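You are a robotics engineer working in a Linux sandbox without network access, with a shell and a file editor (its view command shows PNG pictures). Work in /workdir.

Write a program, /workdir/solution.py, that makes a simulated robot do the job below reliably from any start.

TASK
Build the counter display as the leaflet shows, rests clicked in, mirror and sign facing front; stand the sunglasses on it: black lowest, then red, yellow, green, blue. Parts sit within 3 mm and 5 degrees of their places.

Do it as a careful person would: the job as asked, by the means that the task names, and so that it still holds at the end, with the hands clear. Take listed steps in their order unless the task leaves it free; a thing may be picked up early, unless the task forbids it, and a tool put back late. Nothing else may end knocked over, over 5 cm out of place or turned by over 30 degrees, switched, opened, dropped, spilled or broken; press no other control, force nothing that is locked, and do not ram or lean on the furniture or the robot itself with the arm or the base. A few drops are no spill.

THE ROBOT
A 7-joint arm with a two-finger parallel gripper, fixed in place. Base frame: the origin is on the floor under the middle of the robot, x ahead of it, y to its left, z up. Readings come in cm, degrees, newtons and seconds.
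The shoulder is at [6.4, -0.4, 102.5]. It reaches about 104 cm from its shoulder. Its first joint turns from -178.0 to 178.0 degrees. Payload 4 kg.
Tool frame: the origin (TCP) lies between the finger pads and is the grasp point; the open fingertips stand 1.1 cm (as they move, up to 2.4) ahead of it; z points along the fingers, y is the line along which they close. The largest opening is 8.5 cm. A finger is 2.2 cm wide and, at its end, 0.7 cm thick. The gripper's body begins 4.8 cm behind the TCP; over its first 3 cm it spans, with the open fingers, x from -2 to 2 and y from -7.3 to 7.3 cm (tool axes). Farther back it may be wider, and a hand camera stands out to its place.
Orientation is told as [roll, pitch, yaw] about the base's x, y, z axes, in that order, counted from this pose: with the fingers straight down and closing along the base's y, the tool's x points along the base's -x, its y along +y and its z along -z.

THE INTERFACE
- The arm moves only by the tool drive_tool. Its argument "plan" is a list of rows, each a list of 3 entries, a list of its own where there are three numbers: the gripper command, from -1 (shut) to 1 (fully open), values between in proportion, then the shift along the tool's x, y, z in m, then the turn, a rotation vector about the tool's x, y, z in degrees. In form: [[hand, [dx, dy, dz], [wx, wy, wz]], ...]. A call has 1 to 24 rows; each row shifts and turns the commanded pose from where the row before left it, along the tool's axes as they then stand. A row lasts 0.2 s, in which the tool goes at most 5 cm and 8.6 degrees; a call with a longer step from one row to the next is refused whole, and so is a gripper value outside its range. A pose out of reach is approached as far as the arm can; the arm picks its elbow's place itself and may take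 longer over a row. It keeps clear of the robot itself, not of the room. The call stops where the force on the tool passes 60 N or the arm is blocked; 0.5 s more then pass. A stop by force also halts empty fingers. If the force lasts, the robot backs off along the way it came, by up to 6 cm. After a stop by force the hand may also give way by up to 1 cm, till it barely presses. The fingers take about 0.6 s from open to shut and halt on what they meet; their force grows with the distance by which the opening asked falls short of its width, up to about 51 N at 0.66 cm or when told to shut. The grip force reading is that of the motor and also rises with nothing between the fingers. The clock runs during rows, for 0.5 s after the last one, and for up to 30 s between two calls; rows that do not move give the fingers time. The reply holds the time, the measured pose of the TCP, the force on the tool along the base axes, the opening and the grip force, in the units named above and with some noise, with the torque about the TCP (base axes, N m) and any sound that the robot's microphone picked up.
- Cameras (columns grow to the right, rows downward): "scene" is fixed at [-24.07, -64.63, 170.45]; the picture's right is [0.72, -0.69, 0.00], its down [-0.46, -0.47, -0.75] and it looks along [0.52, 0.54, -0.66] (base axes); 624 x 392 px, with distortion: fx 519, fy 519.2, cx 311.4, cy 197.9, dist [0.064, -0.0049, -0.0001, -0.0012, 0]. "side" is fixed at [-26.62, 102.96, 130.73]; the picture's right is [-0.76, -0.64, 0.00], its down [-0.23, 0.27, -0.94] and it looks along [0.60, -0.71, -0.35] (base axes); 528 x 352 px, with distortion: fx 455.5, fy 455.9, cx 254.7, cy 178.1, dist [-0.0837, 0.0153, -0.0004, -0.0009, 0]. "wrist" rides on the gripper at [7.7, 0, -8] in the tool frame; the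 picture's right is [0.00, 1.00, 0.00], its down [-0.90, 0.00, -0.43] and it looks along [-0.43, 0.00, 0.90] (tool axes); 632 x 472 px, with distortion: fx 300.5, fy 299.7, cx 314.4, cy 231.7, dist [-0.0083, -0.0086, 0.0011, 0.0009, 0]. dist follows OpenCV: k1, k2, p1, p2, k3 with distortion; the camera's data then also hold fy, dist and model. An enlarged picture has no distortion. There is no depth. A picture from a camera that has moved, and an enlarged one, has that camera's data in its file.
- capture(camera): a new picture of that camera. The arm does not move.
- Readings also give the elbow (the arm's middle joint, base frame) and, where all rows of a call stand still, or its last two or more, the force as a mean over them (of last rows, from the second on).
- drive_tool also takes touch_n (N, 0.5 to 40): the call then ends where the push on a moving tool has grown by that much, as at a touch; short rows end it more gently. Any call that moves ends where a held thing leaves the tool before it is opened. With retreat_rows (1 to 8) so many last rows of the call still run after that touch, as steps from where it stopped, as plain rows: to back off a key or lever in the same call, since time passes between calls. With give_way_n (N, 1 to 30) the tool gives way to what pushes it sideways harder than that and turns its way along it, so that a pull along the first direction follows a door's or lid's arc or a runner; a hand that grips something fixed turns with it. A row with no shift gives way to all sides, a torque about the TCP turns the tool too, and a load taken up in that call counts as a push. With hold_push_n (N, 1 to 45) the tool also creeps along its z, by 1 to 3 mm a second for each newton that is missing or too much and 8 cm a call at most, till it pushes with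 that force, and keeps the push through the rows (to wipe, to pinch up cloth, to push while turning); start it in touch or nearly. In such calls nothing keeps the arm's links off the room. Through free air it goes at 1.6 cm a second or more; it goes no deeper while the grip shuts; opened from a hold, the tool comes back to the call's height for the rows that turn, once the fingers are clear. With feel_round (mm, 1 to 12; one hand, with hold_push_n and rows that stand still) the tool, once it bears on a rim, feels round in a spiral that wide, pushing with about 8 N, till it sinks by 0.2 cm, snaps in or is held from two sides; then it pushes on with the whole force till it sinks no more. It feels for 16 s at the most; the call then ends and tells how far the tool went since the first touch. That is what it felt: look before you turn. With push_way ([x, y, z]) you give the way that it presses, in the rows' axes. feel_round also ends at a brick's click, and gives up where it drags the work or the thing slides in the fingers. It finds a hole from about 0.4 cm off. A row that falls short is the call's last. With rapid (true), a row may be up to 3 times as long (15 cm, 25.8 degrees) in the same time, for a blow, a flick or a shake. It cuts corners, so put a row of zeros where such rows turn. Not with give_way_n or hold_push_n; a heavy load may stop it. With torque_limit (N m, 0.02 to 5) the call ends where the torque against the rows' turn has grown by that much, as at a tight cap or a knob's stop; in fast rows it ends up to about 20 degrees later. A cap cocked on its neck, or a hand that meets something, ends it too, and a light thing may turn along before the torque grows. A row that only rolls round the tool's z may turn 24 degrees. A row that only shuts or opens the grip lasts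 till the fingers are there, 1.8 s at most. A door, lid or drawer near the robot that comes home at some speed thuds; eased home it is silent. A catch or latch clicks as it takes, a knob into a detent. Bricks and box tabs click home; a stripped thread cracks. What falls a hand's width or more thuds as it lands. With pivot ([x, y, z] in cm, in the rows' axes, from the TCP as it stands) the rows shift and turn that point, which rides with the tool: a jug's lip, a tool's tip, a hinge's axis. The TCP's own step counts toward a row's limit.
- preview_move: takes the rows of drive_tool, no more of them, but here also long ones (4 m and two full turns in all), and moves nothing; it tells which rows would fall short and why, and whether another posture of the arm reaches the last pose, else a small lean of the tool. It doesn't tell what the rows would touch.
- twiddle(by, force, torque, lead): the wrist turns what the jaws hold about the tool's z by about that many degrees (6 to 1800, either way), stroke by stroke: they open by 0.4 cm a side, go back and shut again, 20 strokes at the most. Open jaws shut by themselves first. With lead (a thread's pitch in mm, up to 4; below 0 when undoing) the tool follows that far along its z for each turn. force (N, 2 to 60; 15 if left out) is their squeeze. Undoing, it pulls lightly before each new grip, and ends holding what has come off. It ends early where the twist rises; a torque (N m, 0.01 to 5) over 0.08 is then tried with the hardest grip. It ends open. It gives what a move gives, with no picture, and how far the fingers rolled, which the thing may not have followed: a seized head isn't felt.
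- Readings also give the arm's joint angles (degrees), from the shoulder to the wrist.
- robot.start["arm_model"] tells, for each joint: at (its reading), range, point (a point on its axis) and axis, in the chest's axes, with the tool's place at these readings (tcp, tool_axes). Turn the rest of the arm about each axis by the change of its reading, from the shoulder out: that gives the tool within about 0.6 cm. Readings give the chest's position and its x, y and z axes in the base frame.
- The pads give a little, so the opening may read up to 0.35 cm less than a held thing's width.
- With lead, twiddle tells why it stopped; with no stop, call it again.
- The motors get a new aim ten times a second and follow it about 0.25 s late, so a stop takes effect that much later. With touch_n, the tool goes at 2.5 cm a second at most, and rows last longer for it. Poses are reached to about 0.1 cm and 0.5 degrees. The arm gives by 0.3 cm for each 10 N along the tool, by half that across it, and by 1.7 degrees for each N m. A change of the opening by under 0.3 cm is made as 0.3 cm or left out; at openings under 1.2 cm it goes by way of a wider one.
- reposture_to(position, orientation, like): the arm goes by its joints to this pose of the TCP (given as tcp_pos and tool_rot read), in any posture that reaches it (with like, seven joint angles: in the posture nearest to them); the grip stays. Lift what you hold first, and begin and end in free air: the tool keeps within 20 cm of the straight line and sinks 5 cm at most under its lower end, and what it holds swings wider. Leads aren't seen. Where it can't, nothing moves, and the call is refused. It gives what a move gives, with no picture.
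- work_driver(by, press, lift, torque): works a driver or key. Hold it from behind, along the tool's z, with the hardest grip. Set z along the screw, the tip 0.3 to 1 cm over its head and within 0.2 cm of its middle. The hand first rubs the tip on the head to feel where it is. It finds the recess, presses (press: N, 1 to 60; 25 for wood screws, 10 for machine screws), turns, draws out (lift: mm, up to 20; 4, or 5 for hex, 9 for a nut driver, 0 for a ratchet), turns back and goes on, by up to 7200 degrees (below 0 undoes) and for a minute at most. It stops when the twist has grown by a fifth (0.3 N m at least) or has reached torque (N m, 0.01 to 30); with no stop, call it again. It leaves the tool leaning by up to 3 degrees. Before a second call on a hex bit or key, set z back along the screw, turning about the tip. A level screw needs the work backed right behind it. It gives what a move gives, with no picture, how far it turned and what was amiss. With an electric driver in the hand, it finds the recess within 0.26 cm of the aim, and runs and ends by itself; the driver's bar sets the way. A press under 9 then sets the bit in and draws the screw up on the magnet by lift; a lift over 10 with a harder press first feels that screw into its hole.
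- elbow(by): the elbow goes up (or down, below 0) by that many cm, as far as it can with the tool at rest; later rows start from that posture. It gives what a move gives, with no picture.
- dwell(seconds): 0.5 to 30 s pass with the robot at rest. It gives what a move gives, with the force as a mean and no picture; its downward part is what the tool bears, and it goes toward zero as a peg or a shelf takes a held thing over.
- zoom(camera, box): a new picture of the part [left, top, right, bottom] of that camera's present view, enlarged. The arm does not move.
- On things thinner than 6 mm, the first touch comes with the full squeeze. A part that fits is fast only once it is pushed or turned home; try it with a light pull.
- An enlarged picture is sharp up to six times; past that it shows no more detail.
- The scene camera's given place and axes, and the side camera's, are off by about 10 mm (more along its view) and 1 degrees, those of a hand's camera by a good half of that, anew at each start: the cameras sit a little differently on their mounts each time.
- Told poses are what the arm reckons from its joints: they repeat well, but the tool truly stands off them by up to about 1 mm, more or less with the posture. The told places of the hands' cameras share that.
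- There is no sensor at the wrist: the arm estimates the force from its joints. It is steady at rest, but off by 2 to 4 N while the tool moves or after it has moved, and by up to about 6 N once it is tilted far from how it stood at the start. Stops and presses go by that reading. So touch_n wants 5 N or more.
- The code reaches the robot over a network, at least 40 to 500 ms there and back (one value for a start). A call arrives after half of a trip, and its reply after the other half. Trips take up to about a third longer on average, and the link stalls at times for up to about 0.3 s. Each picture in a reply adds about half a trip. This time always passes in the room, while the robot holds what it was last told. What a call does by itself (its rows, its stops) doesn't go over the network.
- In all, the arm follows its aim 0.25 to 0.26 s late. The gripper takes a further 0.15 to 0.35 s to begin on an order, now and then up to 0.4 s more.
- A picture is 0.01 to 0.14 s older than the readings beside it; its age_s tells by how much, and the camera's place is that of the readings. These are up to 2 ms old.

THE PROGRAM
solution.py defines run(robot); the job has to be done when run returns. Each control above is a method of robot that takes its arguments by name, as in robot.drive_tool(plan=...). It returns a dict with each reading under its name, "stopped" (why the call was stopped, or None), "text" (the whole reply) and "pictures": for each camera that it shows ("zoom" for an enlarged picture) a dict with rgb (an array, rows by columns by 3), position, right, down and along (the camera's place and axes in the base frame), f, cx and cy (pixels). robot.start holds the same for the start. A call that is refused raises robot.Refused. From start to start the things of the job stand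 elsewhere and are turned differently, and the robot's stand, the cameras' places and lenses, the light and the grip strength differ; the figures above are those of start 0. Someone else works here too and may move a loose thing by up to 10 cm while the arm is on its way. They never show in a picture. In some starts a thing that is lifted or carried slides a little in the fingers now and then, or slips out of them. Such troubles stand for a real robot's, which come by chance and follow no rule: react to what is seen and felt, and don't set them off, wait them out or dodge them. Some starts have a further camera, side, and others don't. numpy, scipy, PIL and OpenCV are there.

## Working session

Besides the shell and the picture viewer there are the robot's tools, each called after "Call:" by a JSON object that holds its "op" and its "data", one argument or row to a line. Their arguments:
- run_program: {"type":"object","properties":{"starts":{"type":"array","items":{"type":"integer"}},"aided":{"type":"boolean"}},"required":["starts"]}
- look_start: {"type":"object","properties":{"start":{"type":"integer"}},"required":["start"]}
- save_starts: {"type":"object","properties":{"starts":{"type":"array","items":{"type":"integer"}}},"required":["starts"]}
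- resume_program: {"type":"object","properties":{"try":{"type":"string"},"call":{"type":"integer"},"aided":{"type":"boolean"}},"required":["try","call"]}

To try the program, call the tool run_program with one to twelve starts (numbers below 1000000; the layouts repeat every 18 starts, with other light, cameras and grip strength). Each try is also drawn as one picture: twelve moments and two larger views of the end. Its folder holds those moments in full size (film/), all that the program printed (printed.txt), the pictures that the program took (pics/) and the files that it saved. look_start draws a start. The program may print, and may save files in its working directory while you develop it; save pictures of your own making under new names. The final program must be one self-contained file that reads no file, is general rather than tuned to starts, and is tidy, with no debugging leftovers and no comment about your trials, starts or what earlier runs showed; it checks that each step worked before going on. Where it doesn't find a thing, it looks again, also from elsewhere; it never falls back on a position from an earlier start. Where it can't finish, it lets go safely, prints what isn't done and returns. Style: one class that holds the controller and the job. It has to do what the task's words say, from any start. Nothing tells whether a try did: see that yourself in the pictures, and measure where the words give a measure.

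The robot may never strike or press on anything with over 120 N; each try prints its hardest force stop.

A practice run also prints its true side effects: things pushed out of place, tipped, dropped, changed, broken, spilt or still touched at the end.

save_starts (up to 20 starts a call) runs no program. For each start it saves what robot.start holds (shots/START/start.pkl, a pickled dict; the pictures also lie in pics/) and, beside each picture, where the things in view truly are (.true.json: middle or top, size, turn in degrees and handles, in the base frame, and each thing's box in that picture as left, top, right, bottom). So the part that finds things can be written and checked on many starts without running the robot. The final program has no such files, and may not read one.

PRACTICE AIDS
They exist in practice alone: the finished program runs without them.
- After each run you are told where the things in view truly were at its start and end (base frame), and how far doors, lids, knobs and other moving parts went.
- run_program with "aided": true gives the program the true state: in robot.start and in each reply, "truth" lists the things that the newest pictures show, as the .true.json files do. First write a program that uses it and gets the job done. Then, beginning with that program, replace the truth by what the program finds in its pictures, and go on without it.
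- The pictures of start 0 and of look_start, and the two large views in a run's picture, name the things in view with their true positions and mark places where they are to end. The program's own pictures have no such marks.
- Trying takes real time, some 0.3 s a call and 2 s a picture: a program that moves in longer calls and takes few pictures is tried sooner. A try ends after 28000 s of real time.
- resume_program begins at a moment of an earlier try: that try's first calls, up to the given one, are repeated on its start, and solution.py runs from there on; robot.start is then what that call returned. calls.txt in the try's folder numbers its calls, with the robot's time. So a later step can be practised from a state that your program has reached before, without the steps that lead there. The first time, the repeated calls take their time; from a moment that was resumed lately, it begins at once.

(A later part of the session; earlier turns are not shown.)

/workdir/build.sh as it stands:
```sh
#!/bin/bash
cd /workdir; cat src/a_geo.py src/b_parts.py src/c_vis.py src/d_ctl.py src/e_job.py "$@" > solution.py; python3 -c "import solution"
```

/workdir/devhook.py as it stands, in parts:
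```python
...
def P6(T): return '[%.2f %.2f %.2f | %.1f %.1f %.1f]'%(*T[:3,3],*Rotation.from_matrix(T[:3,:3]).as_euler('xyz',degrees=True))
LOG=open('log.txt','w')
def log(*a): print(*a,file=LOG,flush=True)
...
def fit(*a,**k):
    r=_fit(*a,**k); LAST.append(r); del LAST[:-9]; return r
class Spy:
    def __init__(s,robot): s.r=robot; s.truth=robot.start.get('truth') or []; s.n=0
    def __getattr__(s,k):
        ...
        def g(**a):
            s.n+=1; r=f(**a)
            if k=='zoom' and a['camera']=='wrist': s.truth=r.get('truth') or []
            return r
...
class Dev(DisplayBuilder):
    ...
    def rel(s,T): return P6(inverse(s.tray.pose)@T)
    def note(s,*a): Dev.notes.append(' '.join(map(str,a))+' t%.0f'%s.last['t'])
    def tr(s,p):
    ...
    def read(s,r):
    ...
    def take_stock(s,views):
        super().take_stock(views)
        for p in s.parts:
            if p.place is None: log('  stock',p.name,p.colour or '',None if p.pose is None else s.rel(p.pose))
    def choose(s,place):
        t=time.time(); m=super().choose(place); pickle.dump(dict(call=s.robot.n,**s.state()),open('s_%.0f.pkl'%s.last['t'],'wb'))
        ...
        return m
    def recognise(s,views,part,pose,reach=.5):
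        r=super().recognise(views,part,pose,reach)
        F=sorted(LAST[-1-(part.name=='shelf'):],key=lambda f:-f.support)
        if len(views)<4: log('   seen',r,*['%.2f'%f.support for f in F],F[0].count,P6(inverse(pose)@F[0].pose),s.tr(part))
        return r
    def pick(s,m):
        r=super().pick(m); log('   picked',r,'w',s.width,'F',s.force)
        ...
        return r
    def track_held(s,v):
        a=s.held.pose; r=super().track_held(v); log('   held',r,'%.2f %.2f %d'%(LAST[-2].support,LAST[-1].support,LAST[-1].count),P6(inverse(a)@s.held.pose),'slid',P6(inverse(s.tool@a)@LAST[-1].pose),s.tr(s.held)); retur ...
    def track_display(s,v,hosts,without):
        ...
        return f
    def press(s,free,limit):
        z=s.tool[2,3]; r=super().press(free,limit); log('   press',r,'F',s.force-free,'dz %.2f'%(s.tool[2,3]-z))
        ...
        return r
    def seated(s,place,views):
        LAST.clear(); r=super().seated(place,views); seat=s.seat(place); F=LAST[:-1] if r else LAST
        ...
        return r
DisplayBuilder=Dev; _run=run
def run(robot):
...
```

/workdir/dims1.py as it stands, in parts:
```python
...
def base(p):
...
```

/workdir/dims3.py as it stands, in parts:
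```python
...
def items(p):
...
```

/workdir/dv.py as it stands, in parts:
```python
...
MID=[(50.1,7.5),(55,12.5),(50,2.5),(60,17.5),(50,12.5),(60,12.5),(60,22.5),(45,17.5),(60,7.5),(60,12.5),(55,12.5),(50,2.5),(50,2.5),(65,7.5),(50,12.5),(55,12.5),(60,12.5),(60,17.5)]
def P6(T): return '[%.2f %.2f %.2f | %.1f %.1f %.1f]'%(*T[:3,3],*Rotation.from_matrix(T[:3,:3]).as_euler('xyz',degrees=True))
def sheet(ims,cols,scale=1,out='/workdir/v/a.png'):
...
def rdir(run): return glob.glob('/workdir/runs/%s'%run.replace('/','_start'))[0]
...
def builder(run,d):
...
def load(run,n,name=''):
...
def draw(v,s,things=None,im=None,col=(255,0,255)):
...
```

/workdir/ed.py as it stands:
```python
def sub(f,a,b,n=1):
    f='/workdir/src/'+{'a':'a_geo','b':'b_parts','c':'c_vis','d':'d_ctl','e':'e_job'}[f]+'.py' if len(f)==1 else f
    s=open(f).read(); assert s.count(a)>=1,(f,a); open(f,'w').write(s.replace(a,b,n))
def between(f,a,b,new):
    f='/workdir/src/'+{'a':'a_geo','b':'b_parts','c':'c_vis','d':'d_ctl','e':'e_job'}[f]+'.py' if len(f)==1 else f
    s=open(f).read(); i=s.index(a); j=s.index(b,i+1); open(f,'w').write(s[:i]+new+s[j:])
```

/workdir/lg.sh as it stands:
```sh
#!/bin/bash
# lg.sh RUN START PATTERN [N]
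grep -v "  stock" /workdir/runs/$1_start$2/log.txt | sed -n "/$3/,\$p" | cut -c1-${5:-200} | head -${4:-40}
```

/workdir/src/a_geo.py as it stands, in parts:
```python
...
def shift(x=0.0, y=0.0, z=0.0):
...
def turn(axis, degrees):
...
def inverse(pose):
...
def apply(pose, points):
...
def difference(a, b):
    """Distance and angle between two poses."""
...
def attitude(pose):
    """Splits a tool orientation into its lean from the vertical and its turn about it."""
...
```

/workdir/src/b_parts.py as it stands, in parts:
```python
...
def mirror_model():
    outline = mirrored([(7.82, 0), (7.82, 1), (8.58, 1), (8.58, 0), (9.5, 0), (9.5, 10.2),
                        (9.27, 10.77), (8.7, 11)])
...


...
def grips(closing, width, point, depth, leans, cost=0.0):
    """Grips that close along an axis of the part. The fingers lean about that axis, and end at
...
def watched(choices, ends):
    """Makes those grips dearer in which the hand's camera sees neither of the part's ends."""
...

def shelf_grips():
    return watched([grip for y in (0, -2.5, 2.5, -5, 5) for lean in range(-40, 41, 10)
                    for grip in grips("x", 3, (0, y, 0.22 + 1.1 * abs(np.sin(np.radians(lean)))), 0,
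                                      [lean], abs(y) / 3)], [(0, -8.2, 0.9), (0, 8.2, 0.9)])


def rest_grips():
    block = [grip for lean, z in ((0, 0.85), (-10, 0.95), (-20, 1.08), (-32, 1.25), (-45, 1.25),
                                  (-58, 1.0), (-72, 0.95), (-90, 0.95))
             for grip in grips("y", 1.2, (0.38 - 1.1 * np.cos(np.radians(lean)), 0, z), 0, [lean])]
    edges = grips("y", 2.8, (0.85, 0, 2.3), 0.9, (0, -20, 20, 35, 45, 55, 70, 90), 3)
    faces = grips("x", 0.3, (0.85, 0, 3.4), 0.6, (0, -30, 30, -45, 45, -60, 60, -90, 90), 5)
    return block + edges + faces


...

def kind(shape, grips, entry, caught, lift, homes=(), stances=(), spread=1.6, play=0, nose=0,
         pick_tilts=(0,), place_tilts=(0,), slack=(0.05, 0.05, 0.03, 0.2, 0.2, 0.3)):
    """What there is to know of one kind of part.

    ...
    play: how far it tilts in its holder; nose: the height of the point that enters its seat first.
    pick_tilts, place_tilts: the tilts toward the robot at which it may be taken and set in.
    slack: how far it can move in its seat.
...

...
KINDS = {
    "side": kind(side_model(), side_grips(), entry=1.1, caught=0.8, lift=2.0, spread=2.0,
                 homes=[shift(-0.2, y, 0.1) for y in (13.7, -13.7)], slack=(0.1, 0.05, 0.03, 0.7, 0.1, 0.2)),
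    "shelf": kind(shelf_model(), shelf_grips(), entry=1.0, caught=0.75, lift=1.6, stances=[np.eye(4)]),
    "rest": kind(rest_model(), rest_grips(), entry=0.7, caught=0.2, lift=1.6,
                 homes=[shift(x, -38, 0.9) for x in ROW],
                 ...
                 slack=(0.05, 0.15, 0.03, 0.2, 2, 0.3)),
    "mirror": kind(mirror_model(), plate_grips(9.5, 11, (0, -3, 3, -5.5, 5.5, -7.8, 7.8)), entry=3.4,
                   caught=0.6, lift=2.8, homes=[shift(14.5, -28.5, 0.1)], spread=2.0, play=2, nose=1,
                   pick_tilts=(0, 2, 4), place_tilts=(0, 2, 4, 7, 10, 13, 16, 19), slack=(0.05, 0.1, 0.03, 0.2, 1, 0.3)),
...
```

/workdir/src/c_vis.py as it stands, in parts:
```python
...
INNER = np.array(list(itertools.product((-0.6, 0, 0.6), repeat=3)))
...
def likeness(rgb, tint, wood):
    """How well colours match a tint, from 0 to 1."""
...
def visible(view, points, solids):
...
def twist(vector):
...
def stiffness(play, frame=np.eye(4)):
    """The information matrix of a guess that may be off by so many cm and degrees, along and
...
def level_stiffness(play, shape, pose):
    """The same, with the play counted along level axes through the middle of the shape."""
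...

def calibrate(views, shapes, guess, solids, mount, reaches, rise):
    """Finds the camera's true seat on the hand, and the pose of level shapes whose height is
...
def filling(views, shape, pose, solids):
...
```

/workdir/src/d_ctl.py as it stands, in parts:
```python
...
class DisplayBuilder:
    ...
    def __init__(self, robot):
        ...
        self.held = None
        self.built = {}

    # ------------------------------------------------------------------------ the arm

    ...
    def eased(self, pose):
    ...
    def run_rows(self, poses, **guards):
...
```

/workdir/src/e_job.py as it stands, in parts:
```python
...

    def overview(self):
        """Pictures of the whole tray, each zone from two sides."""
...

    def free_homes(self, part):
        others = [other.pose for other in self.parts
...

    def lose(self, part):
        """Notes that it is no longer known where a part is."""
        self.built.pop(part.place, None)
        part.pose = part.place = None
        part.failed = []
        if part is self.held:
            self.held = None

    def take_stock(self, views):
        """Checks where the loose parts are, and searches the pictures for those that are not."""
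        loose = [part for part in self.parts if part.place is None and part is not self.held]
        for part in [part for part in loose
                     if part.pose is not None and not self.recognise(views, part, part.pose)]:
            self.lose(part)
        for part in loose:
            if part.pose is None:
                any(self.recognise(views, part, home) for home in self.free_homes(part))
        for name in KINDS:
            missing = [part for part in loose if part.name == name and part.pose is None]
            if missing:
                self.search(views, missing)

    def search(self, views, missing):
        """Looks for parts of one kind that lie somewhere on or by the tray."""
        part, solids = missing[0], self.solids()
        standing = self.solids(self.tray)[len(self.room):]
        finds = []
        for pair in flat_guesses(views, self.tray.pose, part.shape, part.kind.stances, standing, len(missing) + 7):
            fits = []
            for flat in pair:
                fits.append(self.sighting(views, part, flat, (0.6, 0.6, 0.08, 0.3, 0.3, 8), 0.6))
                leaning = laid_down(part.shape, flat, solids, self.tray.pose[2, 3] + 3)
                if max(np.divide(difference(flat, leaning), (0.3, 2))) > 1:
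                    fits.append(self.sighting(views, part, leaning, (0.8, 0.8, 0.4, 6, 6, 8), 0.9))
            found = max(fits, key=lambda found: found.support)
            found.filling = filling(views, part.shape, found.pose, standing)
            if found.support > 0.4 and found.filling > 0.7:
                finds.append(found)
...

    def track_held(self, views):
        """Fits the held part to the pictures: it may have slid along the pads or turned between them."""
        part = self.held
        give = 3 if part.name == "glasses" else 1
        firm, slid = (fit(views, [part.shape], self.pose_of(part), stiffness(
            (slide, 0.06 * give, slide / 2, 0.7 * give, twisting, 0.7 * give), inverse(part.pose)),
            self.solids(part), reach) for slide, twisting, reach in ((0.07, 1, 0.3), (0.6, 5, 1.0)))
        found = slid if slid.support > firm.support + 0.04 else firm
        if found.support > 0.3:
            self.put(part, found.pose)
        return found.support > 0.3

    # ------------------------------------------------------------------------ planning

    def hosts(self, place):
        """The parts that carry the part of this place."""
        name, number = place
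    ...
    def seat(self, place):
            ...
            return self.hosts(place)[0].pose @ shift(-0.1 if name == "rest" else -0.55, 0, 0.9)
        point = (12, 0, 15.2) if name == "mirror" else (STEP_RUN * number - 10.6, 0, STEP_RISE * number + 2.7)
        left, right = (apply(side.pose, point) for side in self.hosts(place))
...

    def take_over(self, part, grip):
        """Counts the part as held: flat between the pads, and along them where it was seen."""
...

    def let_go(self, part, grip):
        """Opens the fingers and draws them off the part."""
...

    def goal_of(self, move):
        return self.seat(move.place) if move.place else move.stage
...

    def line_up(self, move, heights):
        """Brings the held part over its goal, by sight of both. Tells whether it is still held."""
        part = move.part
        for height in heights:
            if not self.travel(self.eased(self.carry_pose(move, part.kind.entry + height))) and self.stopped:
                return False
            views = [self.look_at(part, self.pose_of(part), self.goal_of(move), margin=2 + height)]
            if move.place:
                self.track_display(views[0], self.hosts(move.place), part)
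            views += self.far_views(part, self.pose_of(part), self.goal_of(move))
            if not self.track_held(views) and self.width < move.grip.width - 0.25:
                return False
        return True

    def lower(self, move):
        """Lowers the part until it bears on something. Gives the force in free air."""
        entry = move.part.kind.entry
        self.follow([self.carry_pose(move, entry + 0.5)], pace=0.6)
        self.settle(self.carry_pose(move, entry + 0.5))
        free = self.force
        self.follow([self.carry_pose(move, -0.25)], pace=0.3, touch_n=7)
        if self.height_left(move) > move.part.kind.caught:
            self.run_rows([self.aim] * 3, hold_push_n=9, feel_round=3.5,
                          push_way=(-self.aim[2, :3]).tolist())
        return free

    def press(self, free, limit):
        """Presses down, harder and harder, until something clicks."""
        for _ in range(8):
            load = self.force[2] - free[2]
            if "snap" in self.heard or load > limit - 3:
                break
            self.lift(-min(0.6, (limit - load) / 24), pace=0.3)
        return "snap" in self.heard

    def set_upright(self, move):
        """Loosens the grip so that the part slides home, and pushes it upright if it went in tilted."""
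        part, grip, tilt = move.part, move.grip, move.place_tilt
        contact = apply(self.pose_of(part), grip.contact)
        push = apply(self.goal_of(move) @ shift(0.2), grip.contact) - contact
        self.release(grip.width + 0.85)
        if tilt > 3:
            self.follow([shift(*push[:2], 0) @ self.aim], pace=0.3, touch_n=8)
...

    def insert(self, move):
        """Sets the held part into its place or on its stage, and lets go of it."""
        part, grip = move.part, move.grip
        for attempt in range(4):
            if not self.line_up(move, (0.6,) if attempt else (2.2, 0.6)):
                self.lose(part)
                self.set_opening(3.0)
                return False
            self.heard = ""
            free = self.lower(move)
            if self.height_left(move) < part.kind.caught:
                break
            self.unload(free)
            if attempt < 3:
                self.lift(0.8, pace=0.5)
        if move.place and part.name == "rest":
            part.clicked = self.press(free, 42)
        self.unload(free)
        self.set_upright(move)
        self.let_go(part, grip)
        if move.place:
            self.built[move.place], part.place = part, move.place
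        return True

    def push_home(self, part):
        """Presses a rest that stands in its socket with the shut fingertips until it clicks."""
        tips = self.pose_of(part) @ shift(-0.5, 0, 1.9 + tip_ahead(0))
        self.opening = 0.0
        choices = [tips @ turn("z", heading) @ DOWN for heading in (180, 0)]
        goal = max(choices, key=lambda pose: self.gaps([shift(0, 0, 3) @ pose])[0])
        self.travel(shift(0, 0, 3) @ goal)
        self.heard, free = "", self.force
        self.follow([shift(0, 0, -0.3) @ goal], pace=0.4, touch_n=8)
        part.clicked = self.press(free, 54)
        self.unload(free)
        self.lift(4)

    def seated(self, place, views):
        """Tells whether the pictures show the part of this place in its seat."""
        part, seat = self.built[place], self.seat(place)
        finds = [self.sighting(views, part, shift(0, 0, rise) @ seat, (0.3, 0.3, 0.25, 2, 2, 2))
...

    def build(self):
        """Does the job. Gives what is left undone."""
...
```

```bash
cd /workdir && python3 - <<'E'
from ed import *
# ---- parts
sub('b','(7.82, 1), (8.58, 1)','(7.82, 1.4), (8.58, 1.4)')
sub('b','entry=3.4,\n                   caught=0.6','entry=3.8,\n                   caught=0.9')
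sub('b','play=2, nose=1,','play=2, nose=1.4,')
sub('e','(12, 0, 15.2)','(12, 0, 14.8)')
between('b','def shelf_grips','def rest_grips','''def shelf_grips():
    def corner(lean):
        return 1.1 * abs(np.sin(np.radians(lean)))

    places = (0, -2.5, 2.5, -5, 5)
    board = [grip for y in places for lean in range(-40, 41, 10)
             for grip in grips("x", 3, (0, y, 0.22 + corner(lean)), 0, [lean], abs(y) / 3)]
    lip = [grip for y in places for lean in (0, -10, 10)
           for grip in grips("x", 0.26, (-1.37, y, 0.98 + corner(lean)), 0, [lean], 7 + abs(y) / 2)]
    return watched(board + lip, [(0, -8.2, 0.9), (0, 8.2, 0.9)])


''')
sub('b','spread=1.6, play=0, nose=0,\n','spread=1.6, play=0, nose=0, sure=0.2,\n')
sub('b','''    pick_tilts, place_tilts: the''','''    sure: the share of its edges, in the weakest direction, that a picture of it has to bear out.
    pick_tilts, place_tilts: the''')
sub('b','lift=1.6, stances=[np.eye(4)]),','lift=1.6, sure=0.4,\n                  stances=[np.eye(4)]),')
sub('b','entry=0.7, caught=0.2, lift=1.6,','entry=0.7, caught=0.2, lift=1.6, sure=0.28,')
# ---- vision
sub('c','def calibrate(','''def best_of(finds):
    return max(finds, key=lambda found: found.support + found.weakest)


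def hunt(views, shape, pose, prior, solids, tries=30):
    """The best of many fits that begin anywhere within the prior's play round a pose."""
    draws = np.random.default_rng(0).multivariate_normal(np.zeros(6), np.linalg.inv(prior), tries)
    return best_of(fit(views, [shape], pose @ twist(draw), prior, solids, 0.8) for draw in draws)


def calibrate(''')
# ---- control
sub('d','''        self.built = {}
''','''        self.built = {}
        self.doubt = None
''')
sub('e','''    def overview(self):''','''    def look_round(self, spot, extent, distance):
        """Pictures of a spot from three sides."""
        heading = 90 * round(attitude(self.aim)[1] / 90)
        return [self.look_from(spot, extent, distance, heading, lean) for lean in ((22, -5), (0, -32), (-22, -5))]

    def overview(self):''')
between('e','    def recognise(','    def free_homes','''    def borne_out(self, part, found):
        return found.support > 0.36 and found.weakest > part.kind.sure and found.count >= 20

    def recognise(self, views, part, pose, reach=0.5):
        """Takes the part to be near this pose if the pictures bear that out."""
        tilt = 1.5 if part.name in ("glasses", "mirror", "sign") else 0.5
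        guesses = [pose, pose @ turn("z", 180)] if part.name == "shelf" else [pose]
        found = best_of(self.sighting(views, part, guess, (0.4, 0.4, 0.08, 0.5, tilt, 3), reach)
                        for guess in guesses)
        if self.borne_out(part, found):
            part.pose = found.pose
        return self.borne_out(part, found)

    def in_view(self, views, part, pose):
        """Tells whether the pictures would show most of the part at this pose."""
        points = self.outline(part, pose)
        return np.any([visible(view, points + (0, 0, 0.1), self.solids(part)) for view in views], 0).mean() > 0.7

''')
between('e','    def lose(','    def search(','''    def lose(self, part):
        """Notes that it is no longer known where a part is."""
        self.doubt = self.outline(part, self.pose_of(part)).mean(0)
        self.built.pop(part.place, None)
        part.pose = part.place = None
        part.failed = []
        if part is self.held:
            self.held = None

    def take_stock(self, views):
        """Checks where the loose parts are, and searches the pictures for those that are not.
        Tells whether all of them are found."""
        loose = [part for part in self.parts if part.place is None and part is not self.held]
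        for part in [part for part in loose if part.pose is not None and self.in_view(views, part, part.pose)
                     and not self.recognise(views, part, part.pose)]:
            self.lose(part)
        for part in loose:
            if part.pose is None:
                any(self.recognise(views, part, home) for home in self.free_homes(part))
        for name in KINDS:
            missing = [part for part in loose if part.name == name and part.pose is None]
            if missing:
                self.search(views, missing)
        self.doubt = None
        return all(part.pose is not None for part in loose)

    def clear_doubt(self):
        """Looks closely at the place where something has gone amiss, and then all over the tray."""
        spot = np.r_[self.doubt[:2], self.tray.pose[2, 3] + 1]
        self.lift(5)
        views = self.look_round(spot, (13, 15, 1), 32)
        if not self.take_stock(views):
            self.take_stock(views + self.overview())

''')
sub('e','''            found = max(fits, key=lambda found: found.support)
            found.filling = filling(views, part.shape, found.pose, standing)
            if found.support > 0.4 and found.filling > 0.7:''','''            found = best_of(fits)
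            found.filling = filling(views, part.shape, found.pose, standing)
            if self.borne_out(part, found) and found.filling > 0.7:''')
between('e','    def track_held(','    # ------------------------------------------------------------------------ planning','''    def track_held(self, views):
        """Fits the held part to the pictures: it may have slid along the pads or turned between them."""
        part, pose, solids = self.held, self.pose_of(self.held), self.solids(self.held)
        give = 3 if part.name == "glasses" else 1
        tight, loose, wide = (
            stiffness((slide, 0.06 * give, slide / 2, 0.7 * give, twisting, 0.7 * give), inverse(part.pose))
            for slide, twisting in ((0.07, 1), (0.6, 5), (1.5, 10)))
        firm, slid = fit(views, [part.shape], pose, tight, solids, 0.3), fit(views, [part.shape], pose, loose, solids, 1.0)
        found = slid if slid.support > firm.support + 0.04 else firm
        if not self.borne_out(part, found):
            found = hunt(views, part.shape, pose, wide, solids)
        if self.borne_out(part, found):
            self.put(part, found.pose)
        return self.borne_out(part, found)

''')
between('e','    def pick(','    def take_over','''    def approach(self, move):
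        """Brings the open fingers round the part, as long as it is seen to be where it was."""
        part, grip = move.part, move.grip
        hold = self.tool_for(part, grip, move.pick_tilt, False)
        self.opening = grip.width + part.kind.spread
        if not self.travel(self.eased(part.pose @ hold @ shift(0, 0, -5.5))):
            self.doubt = self.tool[:3, 3]
            return False
        expected = part.pose
        if not self.recognise([self.look_at(part, expected)], part, expected, 0.7):
            self.doubt = part.pose[:3, 3]
            part.failed.append(grip)
            return False
        if max(np.divide(difference(expected, part.pose), (0.6, 5))) > 1:
            return False
        goal, free = part.pose @ hold, self.force
        if self.follow([self.eased(goal @ shift(0, 0, -back)) for back in (4.5, 2.5, 0)], pace=0.8, touch_n=9):
            self.settle(goal)
        self.unload(free)
        if difference(self.tool, goal)[0] < 0.45 and self.in_place(part):
            return True
        self.back_off(move)
        return False

    def in_place(self, part):
        """Tells whether a part that lies free is still between the fingers."""
        if any(difference(part.pose, self.tray.pose @ home)[0] < 1 for home in part.kind.homes) or part.place:
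            return True
        expected = part.pose
        return (self.recognise([self.look_at(part, expected)], part, expected)
                and max(np.divide(difference(expected, part.pose), (0.5, 5))) < 1)

    def pick(self, move):
        """Takes the part and draws it clear. Tells whether it is in the hand."""
        part, grip = move.part, move.grip
        if not self.approach(move):
            return False
        move.origin = part.pose
        self.set_opening(0.0)
        if 0.5 * grip.width < self.width < 1.2 * grip.width + 0.15:
            self.take_over(part, grip)
            if self.lift(part.kind.lift, pace=0.5, touch_n=14) or self.hand_empty():
                return True
        self.release(grip.width + 1.1)
        self.back_off(move)
        return False

    def back_off(self, move):
        """Gives up a grip that has not worked."""
        move.part.failed.append(move.grip)
        self.doubt = move.part.pose[:3, 3]
        self.withdraw()

    def hand_empty(self):
        return self.width < 0.12

''')
between('e','    def let_go(','    def goal_of','''    def withdraw(self):
        """Draws the open fingers back along themselves."""
        self.follow([self.eased(self.aim @ shift(0, 0, -back)) for back in (2.5, 5)], pace=0.8, touch_n=12)

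''')
between('e','    def line_up(','    def press(','''    def line_up(self, move, heights):
        """Brings the held part over its goal, by sight of both. Tells whether that has worked."""
        part = move.part
        for height in heights:
            if self.hand_empty() or (not self.travel(self.eased(self.carry_pose(move, part.kind.entry + height)))
                                     and self.stopped):
                return False
            views = [self.look_at(part, self.pose_of(part), self.goal_of(move), margin=2 + height)]
            if move.place:
                self.track_display(views[0], self.hosts(move.place), part)
            seen = self.track_held(views + self.far_views(part, self.pose_of(part), self.goal_of(move)))
        return seen

    def lower(self, move):
        """Lowers the part until it bears on something, and feels for its seat if it is not in it yet.
        Gives the force in free air."""
        known = move.part.kind
        self.follow([self.carry_pose(move, known.entry + 0.5)], pace=0.6)
        self.settle(self.carry_pose(move, known.entry + 0.5))
        free = self.force
        self.follow([self.carry_pose(move, -0.25)], pace=0.3, touch_n=7)
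        if move.part.name == "mirror":
            self.wipe_in(move, free)
        elif self.height_left(move) > known.caught and not self.hand_empty():
            self.run_rows([self.aim] * 3, hold_push_n=9, feel_round=3.5,
                          push_way=(-self.aim[2, :3]).tolist())
        return free

    def wipe_in(self, move, free):
        """Slides a plate that bears on the posts to and fro until it drops: along them where it
        has missed their slots, across them where they have missed its notches."""
        for _ in range(3):
            left = self.height_left(move)
            if left < move.part.kind.caught or self.hand_empty():
                return
            way = self.goal_of(move)[:3, 0 if 1.8 < left < 3.1 else 1]
            for step in [0.1] * 4 + [-0.2] * 2 + [-0.1] * 4:
                self.run_rows([shift(*step * way) @ self.aim])
                if self.height_left(move) < left - 0.1:
                    break
            else:
                return
            self.follow([shift(0, 0, -0.25 - self.height_left(move)) @ self.aim], pace=0.3, touch_n=7)

''')
between('e','    def insert(','    def push_home','''    def insert(self, move):
        """Sets the held part into its place or on its stage, and lets go of it once it is in."""
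        part = move.part
        for attempt in range(6):
            if not self.line_up(move, (2.2, 0.6)[attempt % 2:]):
                if self.hand_empty():
                    return False
                self.lift(1.5, pace=0.5)
                continue
            self.heard = ""
            free = self.lower(move)
            if self.hand_empty():
                return False
            if -0.5 < self.height_left(move) < part.kind.caught:
                if move.place and part.name == "rest":
                    part.clicked = self.press(free, 42)
                self.unload(free)
                self.set_upright(move)
                self.withdraw()
                return True
            self.unload(free)
            self.lift(part.kind.entry + 0.6 - self.height_left(move), pace=0.5)
        return False

    def put_back(self, move):
        """Sets the held part down where it was taken from."""
        move.place, move.stage, move.place_tilt = None, move.origin, move.pick_tilt
        if not self.insert(move) and not self.hand_empty():
            self.follow([self.carry_pose(move, 0)], pace=0.3, touch_n=7)
            self.set_upright(move)
            self.withdraw()
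        move.part.failed.append(move.grip)
        self.doubt = move.origin[:3, 3]

    def carry_out(self, move):
        """Makes a move. Tells whether it has brought the part into a place on the display."""
        part = move.part
        if not self.pick(move):
            return False
        if not self.insert(move) and not self.hand_empty():
            self.put_back(move)
        if self.held:
            self.lose(part)
            self.set_opening(3.0)
        elif move.place:
            self.built[move.place], part.place = part, move.place
        return part.place is not None

''')
sub('e','''        self.release(grip.width + 0.85)
        if tilt > 3:''','''        self.release(grip.width + 0.85)
        if tilt > 3 and move.place:''')
between('e','    def seated(','    def build(','''    def seated(self, place, views, thorough=False):
        """Tells whether the pictures show the part of this place in its seat; None if they don't
        show it at all."""
        part, seat = self.built[place], self.seat(place)
        finds = [self.sighting(views, part, shift(0, 0, rise) @ seat, (0.3, 0.3, 0.25, 2, 2, 2))
                 for rise in (0, 0.7 * part.kind.entry)]
        if thorough:
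            finds.append(hunt(views, part.shape, seat, level_stiffness((0.8, 0.8, 0.8, 5, 12, 5), part.shape, seat),
                              self.solids(part)))
        found = best_of(finds)
        if not self.borne_out(part, found):
            return None
        part.pose = found.pose
        middle = part.shape.edges.reshape(-1, 3).mean(0)
        distance = np.linalg.norm(apply(found.pose, middle) - apply(seat, middle))
        limits = (0.45, 7) if part.name == "glasses" else (0.28, 3.5)
        if distance > limits[0] or difference(found.pose, seat)[1] > limits[1]:
            return False
        part.pose = fit(views, [part.shape], seat, stiffness(part.kind.slack), self.solids(part), 0.3).pose
        return True

    def check(self, place):
        """Looks at a part that has just been set in, from more sides if in doubt, and presses a rest
        that has not clicked."""
        part = self.built[place]
        view = self.look_at(part, part.pose, margin=3)
        self.track_display(view, self.hosts(place), part)
        verdict = self.seated(place, [view] + self.far_views(part, part.pose))
        if not verdict:
            points = self.outline(part, self.seat(place))
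            views = self.look_round(points.mean(0), np.ptp(points, axis=0) / 2 + 2, 22)
            verdict = self.seated(place, views + self.far_views(part, part.pose), True)
        if verdict is None:
            self.lose(part)
        elif verdict and part.name == "rest" and not part.clicked:
            self.push_home(part)
        return verdict

    # ------------------------------------------------------------------------ the job

    def fill(self, place):
        """Brings a part into a place, with as many tries as it takes, within reason."""
        searches = 0
        for _ in range(10):
            if self.doubt is not None:
                self.clear_doubt()
            move = self.choose(place)
            if move is None:
                searches += 1
                if searches > 2:
                    break
                self.take_stock(self.overview())
            elif self.carry_out(move) and self.check(place):
                return True
        return False

''')
sub('e','''    def wipe_in(self, move, free):''','''    def wipe_in(self, move):''')
sub('e','self.wipe_in(move, free)','self.wipe_in(move)')
# ---- dev hook
sub('devhook.py','''            if k=='zoom' and''','''            if k!='zoom': print(s.n,k[:6],len(a.get('plan',[])),*[x for x in a if x!='plan'],'t%.1f'%r['t'],r['tcp_pos'],r['tool_rot'],'F',r['force'],'w',r['width'],(r.get('stopped') or '')[:50],file=CALLS,flush=True)
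            if k=='zoom' and''')
sub('devhook.py',"LOG=open('log.txt','w')","LOG=open('log.txt','w'); CALLS=open('moves.txt','w')")
sub('devhook.py',"def P6(T)","def S(f): return '%.2f/%.2f'%(f.support,f.weakest)\ndef P6(T)")
sub('devhook.py',"""        super().take_stock(views)
        for p in s.parts:
            if p.place is None: log('  stock',p.name,p.colour or '',None if p.pose is None else s.rel(p.pose))
""","""        old=[p.pose for p in s.parts]; r=super().take_stock(views); log('STOCK',r,len(views),'v%d'%Dev.n)
        for p,o in zip(s.parts,old):
            if p.place is None and (o is None or p.pose is None or max(np.divide(difference(o,p.pose),(.6,5)))>1): log('  stock',p.name,p.colour or '',None if p.pose is None else s.rel(p.pose),s.tr(p))
        if not r: s.note('lost',*[p.name for p in s.parts if p.pose is None])
        return r
""")
sub('devhook.py',"*['%.2f'%f.support for f in F],F[0].count","*map(S,F),F[0].count")
sub('devhook.py',"if len(views)<4: log('   seen'","if len(views)<3 or not r: log('   seen' if len(views)<3 else '  stock not',part.name")
sub('devhook.py',"'%.2f %.2f %d'%(LAST[-2].support,LAST[-1].support,LAST[-1].count)","S(LAST[-2]),S(LAST[-1]),LAST[-1].count")
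between('devhook.py',"    def seated(","DisplayBuilder=Dev","""    def seated(s,place,views,*a):
        r=super().seated(place,views,*a); f=BEST[0]
        log('   seated',r,S(f),f.count,P6(inverse(s.seat(place))@f.pose),s.tr(s.built[place]))
        if not r: s.note('unseated',*place,r)
        return r
""")
sub('devhook.py',"class Spy:","_best=best_of; BEST=[0]\ndef best_of(F): BEST[0]=_best(F); return BEST[0]\nclass Spy:")
E
sed -i 's/grep -v "  stock"/grep -v "far s"/' lg.sh
./build.sh devhook.py; rm -f log.txt moves.txt
cat > t5.py <<'E'
exec(open('/workdir/dv.py').read())
import time
_r=DisplayBuilder.borne_out
def bo(s,p,f):
    if f.support>.3: ST.setdefault(p.name,[]).append('%.2f/%.2f'%(f.support,f.weakest))
    return _r(s,p,f)
DisplayBuilder.borne_out=bo
for run in sys.argv[1:]:
    d=pickle.load(open(sorted(glob.glob(rdir(run)+'/s_*.pkl'),key=lambda f:int(f.split('_')[-1][:-4]))[0],'rb'))
    s=builder(run,d); s.set_kit(s.base.pose,s.tray.pose)
    for p in s.parts:
        if p.name=='shelf': p.pose=None
    V=[load(run,n) for n in range(2,8)]
    for v in V: v.camera=s.wrist; v.pose=v.told@s.wrist.mount
    ST={}; t=time.time(); r=s.take_stock(V); print(run,r,'%.1fs'%(time.time()-t))
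    for k,v in ST.items(): print('  ',k,*sorted(set(v))[::-1][:12])
    print('  ',*[P6(inverse(s.tray.pose)@p.pose) for p in s.parts if p.name=='shelf' and p.pose is not None])
E
python3 t5.py 018/0 018/1 018/2 018/4 018/8 018/13
```

```text
018/0 False 2.7s
   side 0.77/0.71 0.71/0.64
   rest 0.66/0.60 0.62/0.57 0.61/0.53 0.57/0.53 0.54/0.49
   glasses 0.57/0.26 0.55/0.18 0.55/0.14 0.54/0.23 0.50/0.19
   shelf 0.66/0.63 0.62/0.53 0.56/0.49 0.55/0.39 0.41/0.34
   [-15.45 27.96 0.08 | 0.0 -0.0 -0.0] [-3.48 27.96 0.09 | -0.0 0.0 0.0] [2.53 27.95 0.06 | 0.0 0.0 -0.0]
018/1 False 3.9s
   side 0.74/0.66
   rest 0.82/0.75 0.62/0.56 0.61/0.55 0.57/0.51 0.57/0.48 0.46/0.28 0.43/0.37 0.36/0.25 0.35/0.14
   glasses 0.60/0.27 0.58/0.31 0.55/0.19 0.54/0.22 0.52/0.22
   shelf 0.74/0.70 0.71/0.69 0.61/0.47 0.55/0.52 0.45/0.42 0.42/0.08
   [-9.49 27.99 0.04 | -0.0 -0.0 0.0] [-15.49 27.99 0.07 | 0.0 -0.1 180.0] [2.52 27.99 0.00 | -0.0 0.0 0.1] [-3.50 28.00 0.05 | -0.0 0.0 0.1] [9.78 31.09 0.01 | -0.0 0.0 -177.4]
018/2 False 4.0s
   side 0.76/0.69 0.73/0.69
   rest 0.66/0.62 0.66/0.61 0.63/0.55 0.60/0.56 0.50/0.34 0.43/0.30 0.43/0.25 0.41/0.17 0.37/0.25
   glasses 0.56/0.30 0.56/0.27 0.52/0.21 0.52/0.18 0.50/0.22
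   shelf 0.73/0.69 0.73/0.64 0.71/0.57 0.68/0.62 0.33/0.30 0.31/0.29 0.30/0.24
   [-9.45 28.15 0.01 | 0.0 -0.0 0.8] [-15.37 28.15 0.01 | 0.0 -0.0 0.1] [-3.50 28.18 -0.01 | 0.0 0.0 0.1] [2.55 28.17 0.01 | 0.0 0.0 0.2] [8.72 28.14 0.01 | -0.0 -0.0 178.6]
018/4 False 4.2s
   side 0.78/0.71 0.76/0.70
   rest 0.83/0.80 0.68/0.63 0.65/0.60 0.65/0.59 0.61/0.56 0.58/0.34 0.55/0.51 0.44/0.26 0.36/0.15 0.34/0.19
   glasses 0.63/0.25 0.61/0.16 0.60/0.28 0.60/0.22 0.56/0.20
   shelf 0.71/0.63 0.62/0.53 0.60/0.59 0.60/0.47 0.48/0.11 0.43/0.37
   [-3.46 28.02 0.03 | 0.0 -0.1 -179.9] [-15.51 28.02 0.01 | -0.0 0.0 0.1] [8.50 28.01 0.02 | -0.0 -0.1 -0.0] [2.49 28.02 0.02 | -0.0 0.0 0.0]
018/8 False 3.3s
   side 0.78/0.72 0.72/0.65
   rest 0.64/0.59 0.64/0.58 0.64/0.55 0.58/0.53 0.57/0.49
   glasses 0.58/0.25 0.56/0.19 0.55/0.20 0.54/0.21 0.49/0.20
   shelf 0.68/0.63 0.67/0.61 0.66/0.62 0.59/0.40 0.55/0.03 0.54/0.02 0.52/0.08 0.51/0.47 0.47/0.10
   [-10.71 25.28 0.07 | 0.0 0.0 168.7] [-18.02 26.56 -0.08 | 0.1 -24.1 0.3] [-3.52 27.97 0.07 | -0.0 0.0 0.0] [8.48 27.96 0.07 | -0.0 -0.0 -0.1]
018/13 False 2.5s
   side 0.77/0.69
   rest 0.66/0.60 0.66/0.59 0.63/0.59 0.60/0.53 0.54/0.49
   glasses 0.58/0.32 0.58/0.24 0.55/0.17 0.53/0.25
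   shelf 0.71/0.67 0.69/0.66 0.64/0.57 0.64/0.26 0.63/0.62 0.46/0.42
   [-9.17 27.98 0.01 | 0.0 -0.0 2.2] [2.45 27.97 -0.00 | 0.0 0.0 179.9] [-15.50 27.98 0.04 | 0.0 0.0 0.0] [-4.40 24.77 0.02 | -0.0 0.0 2.8] [8.50 27.97 -0.01 | -0.0 -0.1 -0.1]
```

```bash
cd /workdir && cat > t6.py <<'E'
exec(open('/workdir/dv.py').read())
run=sys.argv[1]
d=pickle.load(open(sorted(glob.glob(rdir(run)+'/s_*.pkl'),key=lambda f:int(f.split('_')[-1][:-4]))[0],'rb'))
s=builder(run,d)
V=[load(run,n) for n in range(2,8)]
for v in V: v.camera=s.wrist; v.pose=v.told@s.wrist.mount
sh=[p for p in s.parts if p.name=='shelf']
for i,p in enumerate(sh): p.pose=s.tray.pose@shift(-15.5+6*i,28,0)
for p in sh:
    for fl in (0,180):
        f=s.sighting(V,p,p.pose@turn('z',fl),(.4,.4,.08,.5,.5,3),.3); print('%.2f/%.2f'%(f.support,f.weakest),f.count,P6(inverse(s.tray.pose)@f.pose),end='   ')
    print()
ims=[]
for v in V[3:5]:
    ims+= [draw(v,s,sh), np.repeat((255*likeness(v.smooth,sh[0].shape.tint,v.camera.wood))[...,None],3,2).astype(np.uint8)]
sheet(ims,2,.9)
E
python3 t6.py 018/0
```

```text
0.56/0.49 352 [-15.45 27.96 0.07 | 0.0 -0.0 -0.1]   0.53/0.50 410 [-15.46 27.97 0.11 | -0.1 -0.1 180.0]   
0.44/0.41 387 [-9.46 27.95 0.08 | 0.0 -0.0 -0.0]   0.40/0.33 385 [-9.48 27.95 0.02 | -0.0 -0.1 180.0]   
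0.62/0.53 393 [-3.48 27.96 0.08 | -0.0 0.0 0.0]   0.59/0.49 394 [-3.42 27.96 0.07 | -0.0 -0.1 -180.0]   
0.66/0.63 404 [2.52 27.95 0.05 | 0.0 0.1 -0.0]   0.59/0.53 403 [2.52 27.95 0.01 | -0.0 -0.0 180.0]   
0.55/0.39 446 [8.53 27.96 0.06 | 0.0 -0.2 -0.0]   0.48/0.34 384 [8.51 27.96 0.04 | 0.1 0.1 179.9]   
```

View /workdir/v/a.png

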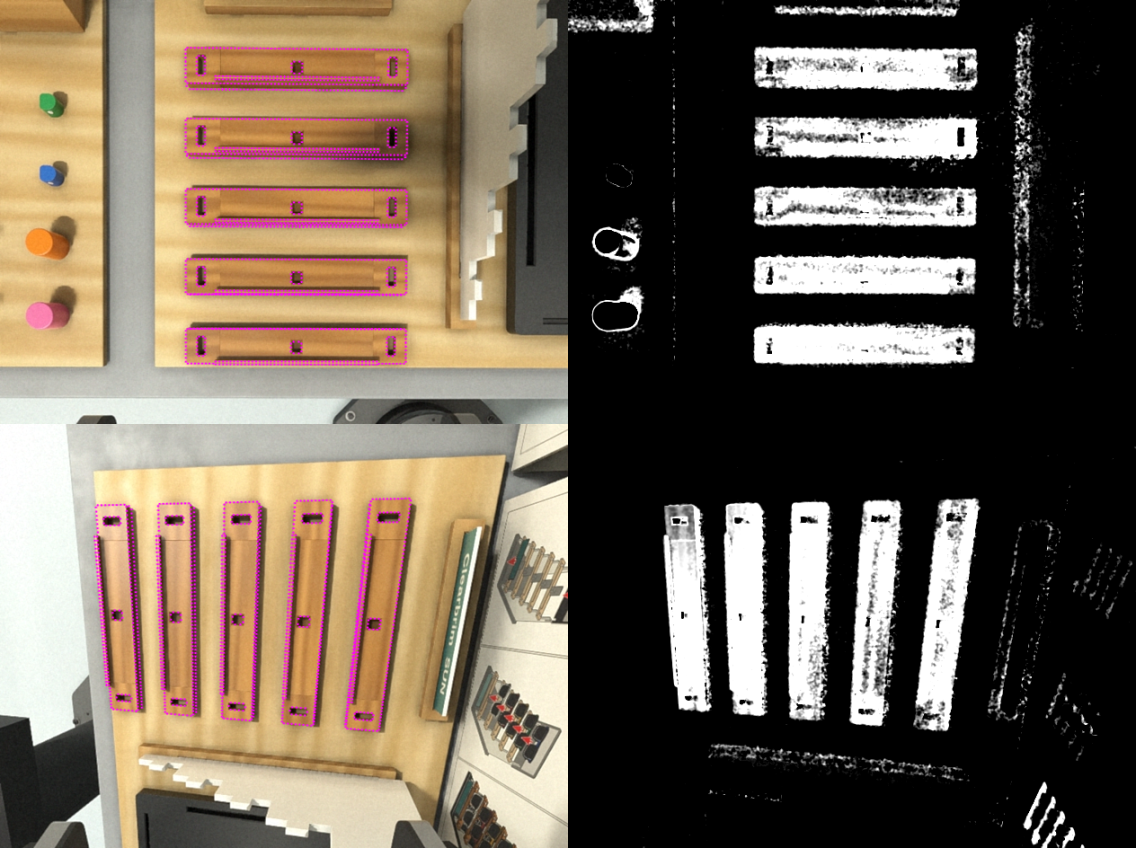

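```bash
cd /workdir && python3 - <<'E'
from ed import *
sub('e','found.support > 0.36 and found.weakest > part.kind.sure and','found.support > 0.33 and found.weakest > part.kind.sure * found.support and')
sub('b','sure=0.4,','sure=0.58,'); sub('b','sure=0.28,','sure=0.58,'); sub('b','sure=0.2,','sure=0.15,')
sub('b','sure: the share of its edges, in the weakest direction, that a picture of it has to bear out.','sure: how well its edges of every direction have to show in a picture, compared with their mean.')
sub('e','''        points = self.outline(part, pose)
        return np.any([visible(view, points + (0, 0, 0.1), self.solids(part)) for view in views], 0).mean() > 0.7
''','''        points = np.concatenate([apply(pose @ box, INNER) for box in part.shape.solids])
        return np.any([visible(view, points, self.solids(part)) for view in views], 0).mean() > 0.65
''')
E
python3 t5.py 018/0 018/1 018/2 018/4 018/8 018/13 | grep -v "rest\|glasses"; ./build.sh devhook.py; rm -f log.txt moves.txt
```

```text
018/0 True 2.5s
   side 0.77/0.71 0.71/0.64
   sign 0.85/0.51
   mirror 0.67/0.57
   shelf 0.66/0.63 0.62/0.53 0.56/0.49 0.55/0.39 0.41/0.34
   [-9.23 27.96 0.03 | 0.1 -0.0 1.9] [-15.45 27.96 0.08 | 0.0 -0.0 -0.0] [8.53 27.96 0.06 | 0.0 -0.1 -0.1] [-3.48 27.96 0.09 | -0.0 0.0 0.0] [2.53 27.95 0.06 | 0.0 0.0 -0.0]
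018/1 True 3.7s
   side 0.79/0.72 0.74/0.66
   sign 0.86/0.40
   mirror 0.80/0.75
   shelf 0.74/0.70 0.71/0.69 0.61/0.47 0.55/0.52 0.45/0.42 0.41/0.09
   [-9.49 27.99 0.04 | -0.0 -0.0 0.0] [-15.49 27.99 0.07 | 0.0 -0.1 180.0] [2.52 27.99 0.00 | -0.0 0.0 0.1] [-3.50 28.00 0.05 | -0.0 0.0 0.1] [9.78 31.09 0.01 | -0.0 0.0 -177.4]
018/2 True 3.7s
   side 0.76/0.69 0.73/0.69
   sign 0.75/0.47
   mirror 0.67/0.47
   shelf 0.73/0.69 0.73/0.64 0.71/0.57 0.68/0.62 0.33/0.30 0.31/0.29 0.30/0.24
   [-9.45 28.15 0.01 | 0.0 -0.0 0.8] [-15.37 28.15 0.01 | 0.0 -0.0 0.1] [-3.50 28.18 -0.01 | 0.0 0.0 0.1] [2.55 28.17 0.01 | 0.0 0.0 0.2] [8.72 28.14 0.01 | -0.0 -0.0 178.6]
018/4 True 3.6s
   side 0.78/0.71 0.76/0.70
   sign 0.86/0.53
   mirror 0.77/0.60
   shelf 0.71/0.63 0.62/0.53 0.60/0.59 0.60/0.47 0.48/0.11 0.43/0.37
   [-9.32 28.01 0.05 | 0.0 -0.0 1.6] [-3.46 28.02 0.03 | 0.0 -0.1 -179.9] [-15.51 28.02 0.01 | -0.0 0.0 0.1] [8.50 28.01 0.02 | -0.0 -0.1 -0.0] [2.49 28.02 0.02 | -0.0 0.0 0.0]
018/8 True 3.3s
   side 0.78/0.72 0.72/0.65
   sign 0.85/0.39
   mirror 0.69/0.56
   shelf 0.68/0.63 0.67/0.61 0.66/0.62 0.59/0.40 0.55/0.03 0.54/0.02 0.52/0.08 0.51/0.47 0.47/0.10
   [-10.71 25.28 0.07 | 0.0 0.0 168.7] [2.50 27.96 0.04 | 0.0 0.0 -0.0] [-18.02 26.56 -0.08 | 0.1 -24.1 0.3] [-3.52 27.97 0.07 | -0.0 0.0 0.0] [8.48 27.96 0.07 | -0.0 -0.0 -0.1]
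018/13 True 2.5s
   side 0.77/0.71 0.77/0.69
   sign 0.74/0.24
   mirror 0.68/0.65
   shelf 0.71/0.67 0.69/0.66 0.64/0.57 0.64/0.26 0.63/0.62 0.46/0.42
   [-9.17 27.98 0.01 | 0.0 -0.0 2.2] [2.45 27.97 -0.00 | 0.0 0.0 179.9] [-15.50 27.98 0.04 | 0.0 0.0 0.0] [-4.40 24.77 0.02 | -0.0 0.0 2.8] [8.50 27.97 -0.01 | -0.0 -0.1 -0.1]
```

```bash
cd /workdir && python3 - <<'E'
from ed import *
sub('e','''    def borne_out(self, part, found):
        return found.support > 0.33 and''','''    def borne_out(self, part, found, least=0.33):
        return found.support > least and''')
sub('e','if self.borne_out(part, found) and found.filling > 0.7:','if self.borne_out(part, found, 1.15 - found.filling) and found.filling > 0.7:')
E
./build.sh devhook.py; rm -f log.txt moves.txt
```

```text
(no output)
```

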